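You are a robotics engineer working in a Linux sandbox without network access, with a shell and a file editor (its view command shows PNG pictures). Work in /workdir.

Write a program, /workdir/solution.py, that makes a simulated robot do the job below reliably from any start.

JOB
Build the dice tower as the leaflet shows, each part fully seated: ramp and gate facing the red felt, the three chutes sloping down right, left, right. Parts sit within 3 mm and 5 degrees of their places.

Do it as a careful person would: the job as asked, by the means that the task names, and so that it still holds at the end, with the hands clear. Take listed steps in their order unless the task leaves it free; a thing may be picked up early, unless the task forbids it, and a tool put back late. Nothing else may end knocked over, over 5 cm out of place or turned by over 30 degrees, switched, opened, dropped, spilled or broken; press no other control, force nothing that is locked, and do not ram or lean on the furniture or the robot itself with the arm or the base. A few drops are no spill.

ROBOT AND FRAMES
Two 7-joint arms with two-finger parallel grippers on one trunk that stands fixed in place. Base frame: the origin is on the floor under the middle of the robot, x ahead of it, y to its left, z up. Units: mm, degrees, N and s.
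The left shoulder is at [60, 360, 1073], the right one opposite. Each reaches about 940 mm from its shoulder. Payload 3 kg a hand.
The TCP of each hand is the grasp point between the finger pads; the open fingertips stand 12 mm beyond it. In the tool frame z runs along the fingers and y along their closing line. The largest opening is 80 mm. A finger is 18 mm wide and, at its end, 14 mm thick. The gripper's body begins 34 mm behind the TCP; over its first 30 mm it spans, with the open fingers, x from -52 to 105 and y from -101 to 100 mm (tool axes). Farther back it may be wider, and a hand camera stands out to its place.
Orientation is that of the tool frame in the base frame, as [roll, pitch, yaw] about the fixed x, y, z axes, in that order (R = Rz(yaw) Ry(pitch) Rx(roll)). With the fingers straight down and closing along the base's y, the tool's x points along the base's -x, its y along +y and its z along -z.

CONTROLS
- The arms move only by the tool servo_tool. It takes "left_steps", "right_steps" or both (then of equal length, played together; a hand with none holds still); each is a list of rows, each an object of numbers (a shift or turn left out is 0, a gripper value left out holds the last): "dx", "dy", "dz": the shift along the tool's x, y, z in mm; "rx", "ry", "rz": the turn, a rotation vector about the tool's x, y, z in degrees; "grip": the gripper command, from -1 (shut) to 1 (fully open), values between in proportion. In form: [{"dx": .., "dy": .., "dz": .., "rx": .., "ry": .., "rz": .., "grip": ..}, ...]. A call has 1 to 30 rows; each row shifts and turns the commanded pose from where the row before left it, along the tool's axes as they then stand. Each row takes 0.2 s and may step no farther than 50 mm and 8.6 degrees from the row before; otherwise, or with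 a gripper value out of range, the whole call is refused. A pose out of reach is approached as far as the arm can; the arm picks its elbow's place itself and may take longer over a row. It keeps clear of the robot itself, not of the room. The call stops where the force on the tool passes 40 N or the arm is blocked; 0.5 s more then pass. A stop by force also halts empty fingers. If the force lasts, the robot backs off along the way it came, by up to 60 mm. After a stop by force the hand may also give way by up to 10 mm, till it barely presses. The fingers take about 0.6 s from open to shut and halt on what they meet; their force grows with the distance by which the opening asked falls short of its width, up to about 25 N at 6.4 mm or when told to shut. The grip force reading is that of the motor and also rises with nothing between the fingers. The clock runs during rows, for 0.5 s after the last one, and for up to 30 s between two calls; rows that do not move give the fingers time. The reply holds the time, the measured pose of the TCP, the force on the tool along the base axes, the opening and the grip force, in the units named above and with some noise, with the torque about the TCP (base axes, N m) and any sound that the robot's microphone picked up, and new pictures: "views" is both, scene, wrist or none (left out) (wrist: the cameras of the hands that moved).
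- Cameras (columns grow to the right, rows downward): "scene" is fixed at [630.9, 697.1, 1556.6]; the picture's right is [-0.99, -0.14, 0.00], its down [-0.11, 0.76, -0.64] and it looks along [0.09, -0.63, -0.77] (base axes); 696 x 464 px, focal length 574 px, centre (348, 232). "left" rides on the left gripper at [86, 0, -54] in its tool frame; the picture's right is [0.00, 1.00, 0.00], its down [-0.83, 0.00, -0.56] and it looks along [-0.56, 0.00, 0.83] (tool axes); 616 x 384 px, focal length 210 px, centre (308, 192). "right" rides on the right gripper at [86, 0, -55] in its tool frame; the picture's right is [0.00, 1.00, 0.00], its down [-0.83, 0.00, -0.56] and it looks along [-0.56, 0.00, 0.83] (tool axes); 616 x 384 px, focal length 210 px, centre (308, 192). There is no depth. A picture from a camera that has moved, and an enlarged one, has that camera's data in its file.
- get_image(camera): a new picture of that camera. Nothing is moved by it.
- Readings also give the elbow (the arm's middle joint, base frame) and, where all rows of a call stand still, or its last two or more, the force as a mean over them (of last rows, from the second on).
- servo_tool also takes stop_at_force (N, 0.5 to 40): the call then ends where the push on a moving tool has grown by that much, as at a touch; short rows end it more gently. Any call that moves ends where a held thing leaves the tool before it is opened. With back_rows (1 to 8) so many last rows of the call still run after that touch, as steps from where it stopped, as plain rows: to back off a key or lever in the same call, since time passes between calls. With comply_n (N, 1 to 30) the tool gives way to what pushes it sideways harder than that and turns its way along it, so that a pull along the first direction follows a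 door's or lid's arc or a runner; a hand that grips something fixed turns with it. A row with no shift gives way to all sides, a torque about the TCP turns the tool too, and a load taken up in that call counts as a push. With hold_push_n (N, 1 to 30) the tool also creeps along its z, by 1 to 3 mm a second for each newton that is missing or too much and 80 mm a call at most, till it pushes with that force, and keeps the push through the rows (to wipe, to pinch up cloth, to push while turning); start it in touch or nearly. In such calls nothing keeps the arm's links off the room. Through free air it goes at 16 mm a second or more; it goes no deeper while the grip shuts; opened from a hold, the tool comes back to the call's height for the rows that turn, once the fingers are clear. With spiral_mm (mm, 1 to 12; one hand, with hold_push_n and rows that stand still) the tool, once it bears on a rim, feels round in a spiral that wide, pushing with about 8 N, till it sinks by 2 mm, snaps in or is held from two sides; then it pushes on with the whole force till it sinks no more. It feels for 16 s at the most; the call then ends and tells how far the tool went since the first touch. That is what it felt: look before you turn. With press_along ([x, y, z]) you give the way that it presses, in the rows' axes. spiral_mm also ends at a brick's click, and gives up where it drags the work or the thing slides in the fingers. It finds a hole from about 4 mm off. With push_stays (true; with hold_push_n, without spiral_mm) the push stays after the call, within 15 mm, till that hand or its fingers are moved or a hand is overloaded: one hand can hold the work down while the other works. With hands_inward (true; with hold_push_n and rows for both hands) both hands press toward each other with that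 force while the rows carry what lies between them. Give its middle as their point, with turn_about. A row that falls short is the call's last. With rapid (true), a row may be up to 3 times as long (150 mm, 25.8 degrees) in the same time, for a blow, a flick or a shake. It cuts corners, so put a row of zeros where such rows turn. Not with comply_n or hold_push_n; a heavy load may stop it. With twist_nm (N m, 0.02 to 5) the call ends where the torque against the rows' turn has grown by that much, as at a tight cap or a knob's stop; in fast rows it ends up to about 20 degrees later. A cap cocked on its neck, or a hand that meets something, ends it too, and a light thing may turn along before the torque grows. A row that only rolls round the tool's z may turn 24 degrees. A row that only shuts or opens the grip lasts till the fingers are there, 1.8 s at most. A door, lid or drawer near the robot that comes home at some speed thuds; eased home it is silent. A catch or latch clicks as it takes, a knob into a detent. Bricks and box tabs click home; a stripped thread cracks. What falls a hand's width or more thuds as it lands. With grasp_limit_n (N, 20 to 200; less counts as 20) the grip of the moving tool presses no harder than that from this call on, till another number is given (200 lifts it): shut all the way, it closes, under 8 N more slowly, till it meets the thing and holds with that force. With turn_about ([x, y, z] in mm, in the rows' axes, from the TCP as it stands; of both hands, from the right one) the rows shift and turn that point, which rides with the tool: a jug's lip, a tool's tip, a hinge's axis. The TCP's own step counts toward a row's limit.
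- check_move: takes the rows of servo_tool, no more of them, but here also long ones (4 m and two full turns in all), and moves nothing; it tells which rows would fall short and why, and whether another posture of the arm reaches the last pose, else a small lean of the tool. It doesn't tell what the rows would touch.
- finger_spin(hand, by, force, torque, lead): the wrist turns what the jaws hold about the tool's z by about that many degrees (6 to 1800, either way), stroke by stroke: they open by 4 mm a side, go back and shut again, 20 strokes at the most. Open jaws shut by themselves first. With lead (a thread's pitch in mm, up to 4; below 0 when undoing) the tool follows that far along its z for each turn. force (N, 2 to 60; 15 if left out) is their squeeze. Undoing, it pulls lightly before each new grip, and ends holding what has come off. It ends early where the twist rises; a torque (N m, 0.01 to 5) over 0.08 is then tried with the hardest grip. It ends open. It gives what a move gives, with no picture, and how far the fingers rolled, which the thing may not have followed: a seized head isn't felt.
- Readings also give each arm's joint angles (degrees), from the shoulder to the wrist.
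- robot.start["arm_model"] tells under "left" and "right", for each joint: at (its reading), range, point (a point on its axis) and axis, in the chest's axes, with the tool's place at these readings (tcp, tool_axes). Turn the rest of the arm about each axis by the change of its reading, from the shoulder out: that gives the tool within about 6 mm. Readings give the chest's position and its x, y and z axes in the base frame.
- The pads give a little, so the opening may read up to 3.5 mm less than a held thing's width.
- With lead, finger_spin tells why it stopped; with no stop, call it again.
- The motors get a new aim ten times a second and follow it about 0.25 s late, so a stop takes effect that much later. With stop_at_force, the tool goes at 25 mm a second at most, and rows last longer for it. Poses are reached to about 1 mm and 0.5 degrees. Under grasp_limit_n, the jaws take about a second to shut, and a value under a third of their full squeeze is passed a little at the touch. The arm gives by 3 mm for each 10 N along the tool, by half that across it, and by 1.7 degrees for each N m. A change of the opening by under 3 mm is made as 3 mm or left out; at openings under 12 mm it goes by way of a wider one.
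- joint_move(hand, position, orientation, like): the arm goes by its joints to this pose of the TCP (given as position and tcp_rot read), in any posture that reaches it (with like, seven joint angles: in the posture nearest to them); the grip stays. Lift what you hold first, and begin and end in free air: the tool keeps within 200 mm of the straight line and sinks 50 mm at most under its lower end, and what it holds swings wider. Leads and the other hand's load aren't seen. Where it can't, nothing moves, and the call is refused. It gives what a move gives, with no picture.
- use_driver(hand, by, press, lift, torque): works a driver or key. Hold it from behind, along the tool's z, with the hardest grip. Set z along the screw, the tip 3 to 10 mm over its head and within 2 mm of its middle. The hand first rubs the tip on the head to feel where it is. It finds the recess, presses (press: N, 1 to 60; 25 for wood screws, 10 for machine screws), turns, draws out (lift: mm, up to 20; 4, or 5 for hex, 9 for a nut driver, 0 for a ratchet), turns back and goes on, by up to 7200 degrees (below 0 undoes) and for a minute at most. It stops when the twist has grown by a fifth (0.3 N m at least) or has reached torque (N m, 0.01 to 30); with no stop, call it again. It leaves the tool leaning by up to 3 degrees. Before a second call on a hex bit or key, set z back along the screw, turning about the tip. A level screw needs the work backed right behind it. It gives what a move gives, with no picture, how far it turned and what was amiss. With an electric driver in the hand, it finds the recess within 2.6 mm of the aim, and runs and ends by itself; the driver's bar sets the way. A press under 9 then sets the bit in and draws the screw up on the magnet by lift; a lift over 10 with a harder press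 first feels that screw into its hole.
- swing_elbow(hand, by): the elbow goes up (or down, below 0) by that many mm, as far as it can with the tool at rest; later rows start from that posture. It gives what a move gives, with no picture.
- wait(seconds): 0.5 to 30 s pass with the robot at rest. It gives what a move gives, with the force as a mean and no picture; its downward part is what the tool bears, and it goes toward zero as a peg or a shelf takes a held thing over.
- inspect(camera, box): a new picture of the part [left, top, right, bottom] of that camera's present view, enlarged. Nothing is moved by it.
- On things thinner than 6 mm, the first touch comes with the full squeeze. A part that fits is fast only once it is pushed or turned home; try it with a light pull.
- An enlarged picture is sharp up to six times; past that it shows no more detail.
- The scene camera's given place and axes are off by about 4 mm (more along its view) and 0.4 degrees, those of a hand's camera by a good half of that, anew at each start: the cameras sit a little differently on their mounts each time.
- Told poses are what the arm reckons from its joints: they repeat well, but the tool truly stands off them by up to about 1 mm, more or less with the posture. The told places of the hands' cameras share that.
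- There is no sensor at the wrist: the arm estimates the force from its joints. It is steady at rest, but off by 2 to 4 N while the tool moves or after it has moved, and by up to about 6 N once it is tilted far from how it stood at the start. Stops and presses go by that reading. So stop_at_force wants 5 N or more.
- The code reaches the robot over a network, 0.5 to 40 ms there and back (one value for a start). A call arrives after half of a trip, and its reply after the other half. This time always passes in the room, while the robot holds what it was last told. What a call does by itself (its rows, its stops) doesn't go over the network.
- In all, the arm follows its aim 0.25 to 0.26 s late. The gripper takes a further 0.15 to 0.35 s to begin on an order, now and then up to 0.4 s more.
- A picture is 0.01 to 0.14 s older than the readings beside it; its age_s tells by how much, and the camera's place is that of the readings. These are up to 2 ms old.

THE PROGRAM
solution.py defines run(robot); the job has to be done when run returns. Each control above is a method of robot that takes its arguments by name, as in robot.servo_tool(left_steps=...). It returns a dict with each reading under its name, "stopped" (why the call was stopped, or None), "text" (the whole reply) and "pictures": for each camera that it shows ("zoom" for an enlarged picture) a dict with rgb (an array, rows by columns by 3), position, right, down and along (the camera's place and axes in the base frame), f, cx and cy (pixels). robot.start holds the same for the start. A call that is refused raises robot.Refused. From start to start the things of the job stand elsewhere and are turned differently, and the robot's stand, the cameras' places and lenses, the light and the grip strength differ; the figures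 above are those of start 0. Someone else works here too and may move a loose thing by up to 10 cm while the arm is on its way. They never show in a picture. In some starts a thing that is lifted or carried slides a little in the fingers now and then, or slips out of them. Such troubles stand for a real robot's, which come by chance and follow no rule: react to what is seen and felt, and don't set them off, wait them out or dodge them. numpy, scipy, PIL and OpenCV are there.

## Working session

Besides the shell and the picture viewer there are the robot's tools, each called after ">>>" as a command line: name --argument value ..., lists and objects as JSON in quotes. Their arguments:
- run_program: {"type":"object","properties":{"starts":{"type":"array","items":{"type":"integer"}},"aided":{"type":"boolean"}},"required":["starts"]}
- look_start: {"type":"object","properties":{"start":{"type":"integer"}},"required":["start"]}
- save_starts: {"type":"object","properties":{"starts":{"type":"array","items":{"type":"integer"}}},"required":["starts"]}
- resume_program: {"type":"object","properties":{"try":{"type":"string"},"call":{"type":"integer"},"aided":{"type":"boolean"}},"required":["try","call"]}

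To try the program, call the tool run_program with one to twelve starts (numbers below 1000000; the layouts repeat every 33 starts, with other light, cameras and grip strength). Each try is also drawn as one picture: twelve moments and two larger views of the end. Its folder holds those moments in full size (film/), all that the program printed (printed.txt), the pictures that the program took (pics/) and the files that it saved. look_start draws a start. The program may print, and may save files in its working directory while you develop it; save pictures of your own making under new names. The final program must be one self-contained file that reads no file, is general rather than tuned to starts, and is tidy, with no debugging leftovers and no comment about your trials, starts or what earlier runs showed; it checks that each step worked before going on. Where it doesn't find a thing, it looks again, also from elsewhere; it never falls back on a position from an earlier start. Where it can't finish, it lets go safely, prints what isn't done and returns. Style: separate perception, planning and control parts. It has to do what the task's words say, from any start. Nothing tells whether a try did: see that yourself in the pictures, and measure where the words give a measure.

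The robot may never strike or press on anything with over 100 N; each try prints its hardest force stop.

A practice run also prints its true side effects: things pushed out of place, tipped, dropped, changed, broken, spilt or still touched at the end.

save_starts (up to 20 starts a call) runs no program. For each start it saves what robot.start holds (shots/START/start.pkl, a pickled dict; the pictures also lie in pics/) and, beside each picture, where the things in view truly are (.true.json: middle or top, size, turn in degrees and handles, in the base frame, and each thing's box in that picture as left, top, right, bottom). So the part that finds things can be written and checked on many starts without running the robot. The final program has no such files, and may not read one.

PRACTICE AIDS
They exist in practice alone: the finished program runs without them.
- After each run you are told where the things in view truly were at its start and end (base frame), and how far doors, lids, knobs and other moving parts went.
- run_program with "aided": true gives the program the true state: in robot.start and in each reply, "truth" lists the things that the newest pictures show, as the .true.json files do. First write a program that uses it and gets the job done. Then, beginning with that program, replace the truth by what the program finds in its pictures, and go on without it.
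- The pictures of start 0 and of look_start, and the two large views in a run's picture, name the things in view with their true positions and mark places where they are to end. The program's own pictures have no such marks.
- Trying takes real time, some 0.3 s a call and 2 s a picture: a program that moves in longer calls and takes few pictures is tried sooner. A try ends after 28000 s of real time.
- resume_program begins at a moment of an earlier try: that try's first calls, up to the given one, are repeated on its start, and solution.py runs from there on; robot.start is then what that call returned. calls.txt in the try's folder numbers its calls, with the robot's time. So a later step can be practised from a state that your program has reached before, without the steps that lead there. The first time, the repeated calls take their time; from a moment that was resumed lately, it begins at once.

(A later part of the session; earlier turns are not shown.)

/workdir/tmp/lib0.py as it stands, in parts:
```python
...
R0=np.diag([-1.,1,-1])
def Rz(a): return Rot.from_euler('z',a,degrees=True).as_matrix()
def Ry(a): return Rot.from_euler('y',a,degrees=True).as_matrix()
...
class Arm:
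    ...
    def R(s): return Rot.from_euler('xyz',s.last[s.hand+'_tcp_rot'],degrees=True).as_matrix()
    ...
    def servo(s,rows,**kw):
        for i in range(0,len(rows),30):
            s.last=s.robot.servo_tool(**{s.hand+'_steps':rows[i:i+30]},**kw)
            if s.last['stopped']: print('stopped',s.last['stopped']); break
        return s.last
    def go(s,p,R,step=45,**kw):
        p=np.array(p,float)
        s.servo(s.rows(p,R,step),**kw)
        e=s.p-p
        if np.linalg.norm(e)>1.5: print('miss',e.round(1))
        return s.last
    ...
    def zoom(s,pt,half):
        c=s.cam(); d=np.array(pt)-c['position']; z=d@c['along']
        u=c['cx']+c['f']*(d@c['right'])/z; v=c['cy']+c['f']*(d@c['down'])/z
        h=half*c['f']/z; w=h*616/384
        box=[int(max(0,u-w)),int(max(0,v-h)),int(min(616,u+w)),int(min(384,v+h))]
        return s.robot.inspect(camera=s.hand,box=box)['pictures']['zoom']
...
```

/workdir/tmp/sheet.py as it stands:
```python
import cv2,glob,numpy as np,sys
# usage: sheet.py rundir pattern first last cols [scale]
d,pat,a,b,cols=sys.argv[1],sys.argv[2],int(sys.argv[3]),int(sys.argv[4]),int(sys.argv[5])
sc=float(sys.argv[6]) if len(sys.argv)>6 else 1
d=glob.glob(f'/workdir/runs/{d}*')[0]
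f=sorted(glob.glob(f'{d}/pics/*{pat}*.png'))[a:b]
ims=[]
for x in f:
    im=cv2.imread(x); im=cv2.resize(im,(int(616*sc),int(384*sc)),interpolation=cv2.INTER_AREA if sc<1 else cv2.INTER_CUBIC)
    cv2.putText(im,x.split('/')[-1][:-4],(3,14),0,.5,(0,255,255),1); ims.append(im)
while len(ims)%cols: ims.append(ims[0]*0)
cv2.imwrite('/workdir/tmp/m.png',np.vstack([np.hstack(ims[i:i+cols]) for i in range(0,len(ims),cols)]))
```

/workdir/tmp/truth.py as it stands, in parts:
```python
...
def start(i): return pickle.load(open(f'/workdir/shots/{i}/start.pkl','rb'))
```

View /workdir/tmp/m.png

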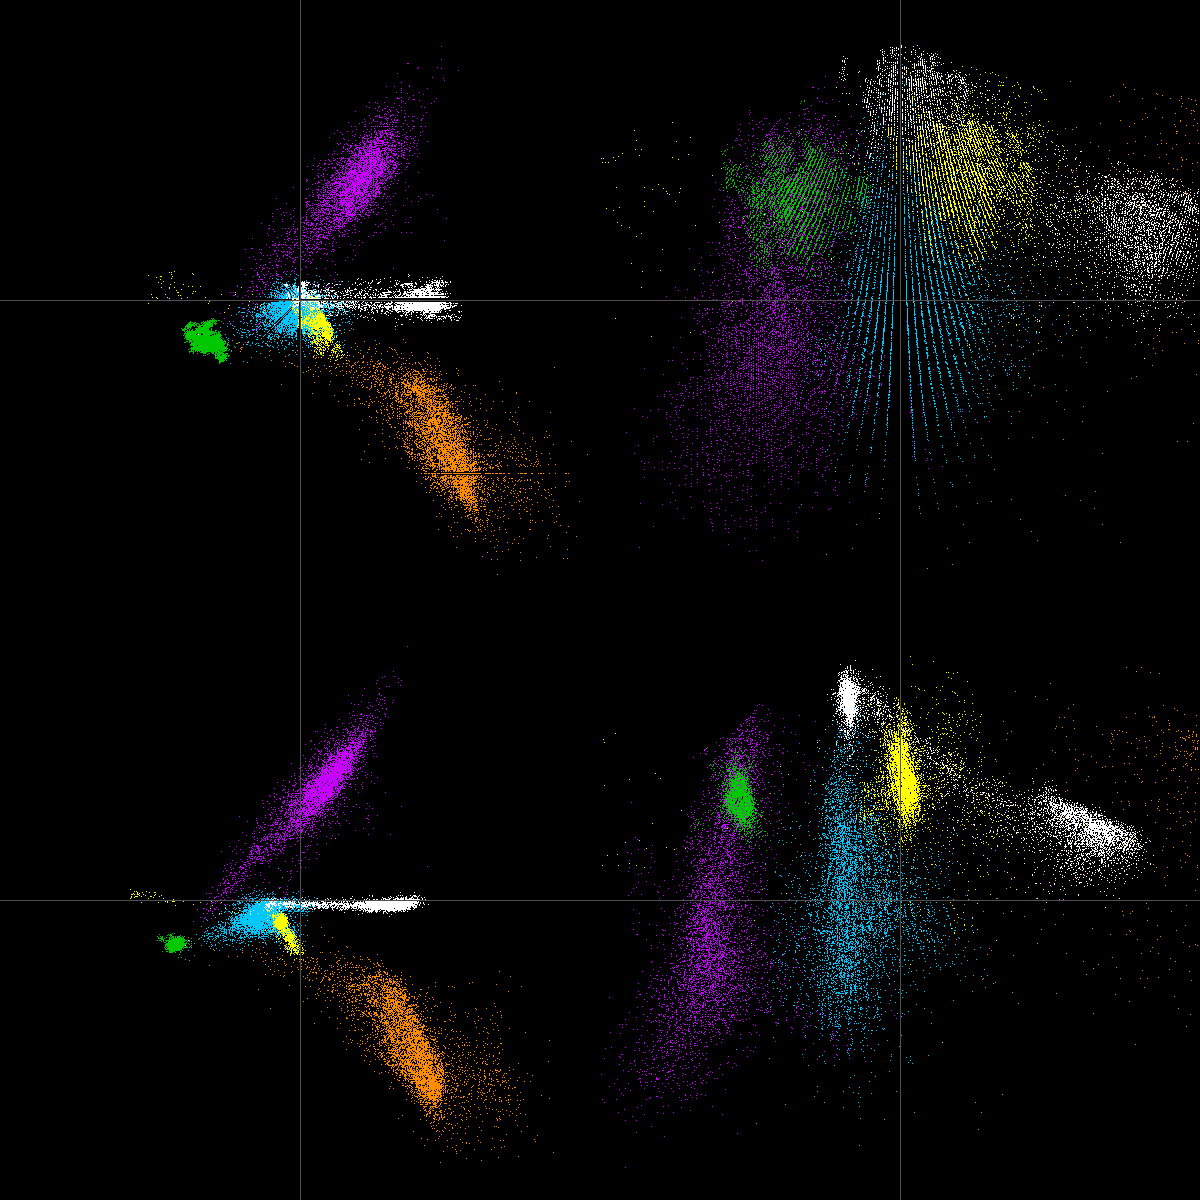

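```bash
cd /workdir; cat tmp/lib0.py > solution.py; cat >> solution.py <<'E'
def run(robot):
    T=robot.start['truth']
    L=Arm(robot,'left');Rr=Arm(robot,'right')
    Rr.go([450,-400,1080],R0)
    def st(tag):
        r=L.last; print(tag,r['t'],r['left_position'],r['left_tcp_rot'],'F',r['left_force'],'w',r['left_grip_width'],r['left_grasp_force'],r['stopped'])
    L.go([760,72,850],R0); st('go')
    for k in range(2): L.servo([{}]); st('zero')
    L.last=robot.wait(seconds=1); st('wait')
    for d in (0.2,0.2,0.2,-0.3,-0.3,0.5,-0.5,1,-1): L.servo([dict(dx=d,dy=d)]); st(f'd {d}')
    for d in (0.2,0.2,-0.4): L.servo([dict(rz=d,ry=d)]); st(f'r {d}')
    for k in range(3): L.go([760,72,850],R0); st('go')
    def get(name,i=0): return [t for t in T if t['name']==name][i]
    c=get('dice chute');b=get('tower storey')
    Rg=Rz(c['yaw']+180)@R0; p=np.array(c['centre'][:2]+[764.])
    L.go(p+[0,0,90],Rg); L.servo([dict(grip=.7),{}]); L.go(p+[0,0,10],Rg); L.go(p,Rg); st('at')
    L.servo([dict(grip=-1)]); st('shut')
    L.servo([{},{}]); st('shut')
    L.go(p+[0,0,70],Rg); st('lift')
    L.zoom(L.p+[0,0,-5],45)
    Rg=Rz(b['yaw']+90)@R0; q=np.array(b['centre'][:2]+[794.])
    L.go(q+[0,0,40],Rg);L.go(q+[0,0,14],Rg);L.go(q+[0,0,14],Rg); st('hover')
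    L.zoom(L.p+[0,0,-20],55); robot.get_image(camera='left')
    for k in range(9):
        L.servo([dict(dz=2.)],stop_at_force=10); st('down')
        if L.last['stopped']: break
    print(L.last['text'])
    L.zoom(L.p+[0,0,-20],55)
    L.servo([dict(grip=.7)]); st('open')
    L.go(q+[0,0,40],Rg); L.zoom(q+[0,0,-20],55)
    c=get('dice fence')
    Rg=Rz(c['yaw']+90)@R0; p=np.array(c['centre'][:2]+[781.])
    L.go(L.p+[0,0,60],L.R);L.go(p+[0,0,90],Rg); L.go(p+[0,0,10],Rg); L.go(p,Rg); st('at')
    L.servo([dict(grip=-1)]); st('shut');L.go(p+[0,0,70],Rg); st('lift')
    L.zoom(L.p+[0,0,-15],35)
    L.go([600,200,980],Rz(-90)@Ry(-30)@R0)
    Rr.go([600,60,1000],Rz(90)@Ry(-70)@R0); Rr.zoom(L.p+L.R@[0,0,15],35)
    L.last=Rr.last; L.go([600,200,980],Rz(-20)@R0); Rr.zoom(L.p+L.R@[0,0,15],35)
E
```

```text
(no output)
```

>>> run_program --starts '[3]' --aided true

```text
start 3: the program ran to its end; ended at 57 s after 58 calls; force stops 0; side effects: tower fence is still touched; picture: runs/008_start3/film.png
truly, at the start (base frame, mm): dice tower base middle [715.0, 72.0, 760.0], turned -89.0 degrees; dice ramp middle [574.0, 225.0, 765.0], turned -117.0 degrees; gatehouse middle [818.0, -41.0, 777.0], turned -95.0 degrees; dice chute middle [686.0, 244.0, 761.0], turned -162.0 degrees; tower storey middle [813.0, 184.0, 767.0], turned -82.0 degrees; dice chute middle [728.0, -172.0, 761.0], turned 8.0 degrees; tower storey middle [841.0, 281.0, 767.0], turned -115.0 degrees; dice chute middle [565.0, -11.0, 761.0], turned -144.0 degrees; tower crown middle [716.0, -75.0, 762.0], turned 112.0 degrees; dice fence middle [684.0, 304.0, 763.0], turned 179.0 degrees; dice tower work board middle [717.0, 72.0, 744.0], turned -89.0 degrees
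truly, at the end (base frame, mm): dice tower base middle [715.0, 72.0, 760.0], turned -89.0 degrees; dice ramp middle [574.0, 225.0, 765.0], turned -117.0 degrees; gatehouse middle [818.0, -41.0, 777.0], turned -95.0 degrees; dice chute middle [814.0, 184.0, 791.0], turned -172.0 degrees; tower storey middle [814.0, 184.0, 767.0], turned -82.0 degrees; dice chute middle [728.0, -172.0, 761.0], turned 8.0 degrees; tower storey middle [841.0, 281.0, 767.0], turned -115.0 degrees; dice chute middle [565.0, -11.0, 761.0], turned -144.0 degrees; tower crown middle [716.0, -75.0, 762.0], turned 112.0 degrees; dice fence middle [599.0, 201.0, 964.0], turned -111.0 degrees; dice tower work board middle [717.0, 72.0, 744.0], turned -89.0 degrees
19.2 [760.4, 72.1, 849.7] [180.0, 0.0, 180.0] F [-0.5, -1.0, -0.3] w 79.9 0.1 None
at 23.6 [685.8, 244.0, 764.7] [179.9, 0.1, -162.4] F [-0.6, -1.0, 1.5] w 68.0 0.0 None
shut 25.2 [685.7, 244.3, 764.0] [179.8, 0.1, -162.4] F [-0.8, -1.0, 0.9] w 55.4 26.0 None
shut 26.2 [685.7, 244.4, 764.1] [179.8, 0.1, -162.4] F [-0.9, -1.0, 1.0] w 55.4 25.9 None
lift 27.1 [685.6, 243.1, 833.6] [179.8, 0.0, -161.9] F [0.9, -0.1, -0.2] w 55.4 25.8 None
miss [1.1 0.9 1. ]
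hover 30.2 [813.1, 183.8, 807.8] [-180.0, 0.0, -171.9] F [0.1, -1.0, 1.5] w 55.4 25.7 None
down 31.0 [813.3, 183.5, 806.5] [-180.0, 0.0, -171.9] F [0.4, -0.8, 1.8] w 55.4 26.1 None
down 31.7 [813.4, 183.8, 804.3] [-180.0, 0.0, -171.9] F [0.5, -0.9, 1.9] w 55.4 26.3 None
down 32.5 [813.2, 183.6, 802.3] [-180.0, 0.0, -171.9] F [0.1, -1.3, 2.0] w 55.4 26.0 None
down 33.2 [813.4, 183.9, 800.2] [-180.0, 0.0, -171.9] F [1.0, -1.4, 1.7] w 55.4 26.1 None
down 34.0 [813.5, 184.0, 798.0] [-180.0, 0.0, -171.9] F [1.0, -1.9, 1.5] w 55.4 25.9 None
down 34.7 [813.3, 184.1, 795.9] [-180.0, 0.0, -171.9] F [0.4, -1.9, 1.1] w 55.4 26.1 None
down 35.4 [813.5, 183.9, 794.1] [-180.0, 0.0, -171.9] F [0.3, -1.9, 2.2] w 55.4 25.6 None
down 36.2 [813.5, 183.9, 794.1] [179.9, 0.1, -171.8] F [-0.8, -1.6, 4.6] w 55.4 26.0 None
down 36.9 [813.5, 183.9, 794.0] [179.9, 0.1, -171.9] F [0.6, -1.2, 7.4] w 55.4 26.3 None
t: 36.9
left_position: [813.5, 183.9, 794.0]
left_tcp_rot: [179.9, 0.1, -171.9]
left_force: [0.6, -1.2, 7.4]
left_moment: [0.26, 0.24, -0.05]
left_grip_width: 55.4
left_grasp_force: 26.3
left_joint angles: [10.6, 63.3, 4.4, 60.0, -4.8, 56.8, 23.3]
left_elbow: [373.1, 294.9, 1141.9]
right_position: [451.0, -399.1, 1080.2]
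right_tcp_rot: [180.0, 0.0, -180.0]
right_force: [1.5, -1.6, -1.1]
right_moment: [0.19, 0.17, -0.06]
right_grip_width: 79.9
right_grasp_force: 0.1
right_joint angles: [4.9, -28.1, -9.7, 145.1, -5.2, 62.8, -1.4]
right_elbow: [-15.9, -380.0, 1390.1]
left joints allow a turn about the tool's z of: [250.0, -110.0]
chest position: [-0.0, -0.1, 1073.0]
chest axes: [[1.0, 0.0, 0.0002], [0.0, 1.0, 0.0], [-0.0002, 0.0, 1.0]]
open 38.5 [813.5, 183.9, 794.1] [-180.0, 0.0, -171.9] F [0.5, -2.0, 1.5] w 67.5 0.0 None
miss [-0.7 -0.3 -3.8]
at 45.2 [683.3, 303.1, 781.0] [-179.9, 0.4, 89.3] F [-2.0, -1.9, -0.2] w 67.5 0.1 None
shut 46.9 [683.4, 303.2, 780.7] [-179.9, 0.4, 89.3] F [-1.9, -1.7, -0.4] w 57.4 25.7 None
lift 48.0 [683.7, 304.3, 851.4] [179.8, -0.2, 88.8] F [-0.8, 0.2, 0.6] w 57.4 25.8 None
miss [ 0.3 -1.8  1.1]
```

```bash
cd /workdir; cat runs/008*/printed.txt | head -42; python3 tmp/sheet.py 008 '' 3 12 3 1
```

```text
miss [ 0.7  1.3 -0.3]
go 5.1 [760.7, 71.6, 850.5] [-180.0, -0.1, -179.9] F [-0.1, -0.6, 0.2] w 79.9 0.0 None
zero 5.8 [760.5, 72.0, 850.0] [-180.0, 0.0, -180.0] F [0.2, -0.8, -0.3] w 79.9 0.0 None
zero 6.5 [760.5, 71.9, 850.1] [-180.0, 0.0, -180.0] F [0.3, -0.7, -0.3] w 79.9 0.1 None
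wait 8.1 [760.5, 72.0, 850.0] [-180.0, 0.0, -180.0] F [0.2, -0.7, -0.3] w 79.9 0.1 None
d 0.2 8.8 [760.5, 72.0, 850.0] [-180.0, 0.0, -180.0] F [0.2, -0.8, -0.4] w 79.9 0.0 None
d 0.2 9.6 [760.5, 72.0, 850.0] [-180.0, 0.0, -180.0] F [0.2, -0.8, -0.4] w 79.9 0.0 None
d 0.2 10.3 [760.5, 72.0, 850.0] [-180.0, 0.0, -180.0] F [0.2, -0.8, -0.3] w 79.9 0.0 None
d -0.3 11.1 [760.5, 72.0, 850.0] [-180.0, 0.0, -180.0] F [0.2, -0.7, -0.3] w 79.9 0.0 None
d -0.3 11.8 [760.5, 72.0, 850.0] [-180.0, 0.0, -180.0] F [0.2, -0.8, -0.3] w 79.9 0.1 None
d 0.5 12.5 [760.5, 72.0, 850.0] [-180.0, 0.0, -180.0] F [0.1, -0.7, -0.4] w 79.9 0.0 None
d -0.5 13.3 [760.5, 72.0, 850.0] [-180.0, 0.0, -180.0] F [0.2, -0.7, -0.4] w 79.9 0.1 None
d 1 14.0 [759.1, 72.7, 850.1] [-180.0, 0.1, -180.0] F [0.1, -0.7, 0.2] w 79.9 0.0 None
d -1 14.8 [760.4, 72.0, 849.8] [-180.0, 0.0, -180.0] F [-0.1, -0.7, 0.1] w 79.9 0.0 None
r 0.2 15.5 [760.4, 72.0, 850.1] [-180.0, 0.0, -180.0] F [-0.1, -0.7, 0.2] w 79.9 0.0 None
r 0.2 16.3 [760.5, 72.0, 850.0] [-179.8, -0.5, 179.5] F [-0.1, -0.7, 0.0] w 79.9 0.1 None
r -0.4 17.0 [760.4, 72.1, 850.1] [180.0, 0.0, 180.0] F [-0.1, -0.6, -0.3] w 79.9 0.1 None
go 17.7 [760.4, 72.0, 850.0] [180.0, 0.0, 180.0] F [-0.1, -0.6, -0.2] w 79.9 0.0 None
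go 18.5 [759.3, 71.6, 850.1] [180.0, 0.0, 180.0] F [-0.2, -0.7, -0.4] w 79.9 0.1 None
go 19.2 [760.4, 72.1, 849.7] [180.0, 0.0, 180.0] F [-0.5, -1.0, -0.3] w 79.9 0.1 None
at 23.6 [685.8, 244.0, 764.7] [179.9, 0.1, -162.4] F [-0.6, -1.0, 1.5] w 68.0 0.0 None
shut 25.2 [685.7, 244.3, 764.0] [179.8, 0.1, -162.4] F [-0.8, -1.0, 0.9] w 55.4 26.0 None
shut 26.2 [685.7, 244.4, 764.1] [179.8, 0.1, -162.4] F [-0.9, -1.0, 1.0] w 55.4 25.9 None
lift 27.1 [685.6, 243.1, 833.6] [179.8, 0.0, -161.9] F [0.9, -0.1, -0.2] w 55.4 25.8 None
miss [1.1 0.9 1. ]
hover 30.2 [813.1, 183.8, 807.8] [-180.0, 0.0, -171.9] F [0.1, -1.0, 1.5] w 55.4 25.7 None
down 31.0 [813.3, 183.5, 806.5] [-180.0, 0.0, -171.9] F [0.4, -0.8, 1.8] w 55.4 26.1 None
down 31.7 [813.4, 183.8, 804.3] [-180.0, 0.0, -171.9] F [0.5, -0.9, 1.9] w 55.4 26.3 None
down 32.5 [813.2, 183.6, 802.3] [-180.0, 0.0, -171.9] F [0.1, -1.3, 2.0] w 55.4 26.0 None
down 33.2 [813.4, 183.9, 800.2] [-180.0, 0.0, -171.9] F [1.0, -1.4, 1.7] w 55.4 26.1 None
down 34.0 [813.5, 184.0, 798.0] [-180.0, 0.0, -171.9] F [1.0, -1.9, 1.5] w 55.4 25.9 None
down 34.7 [813.3, 184.1, 795.9] [-180.0, 0.0, -171.9] F [0.4, -1.9, 1.1] w 55.4 26.1 None
down 35.4 [813.5, 183.9, 794.1] [-180.0, 0.0, -171.9] F [0.3, -1.9, 2.2] w 55.4 25.6 None
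down 36.2 [813.5, 183.9, 794.1] [179.9, 0.1, -171.8] F [-0.8, -1.6, 4.6] w 55.4 26.0 None
down 36.9 [813.5, 183.9, 794.0] [179.9, 0.1, -171.9] F [0.6, -1.2, 7.4] w 55.4 26.3 None
t: 36.9
left_position: [813.5, 183.9, 794.0]
left_tcp_rot: [179.9, 0.1, -171.9]
left_force: [0.6, -1.2, 7.4]
left_moment: [0.26, 0.24, -0.05]
left_grip_width: 55.4
left_grasp_force: 26.3
```

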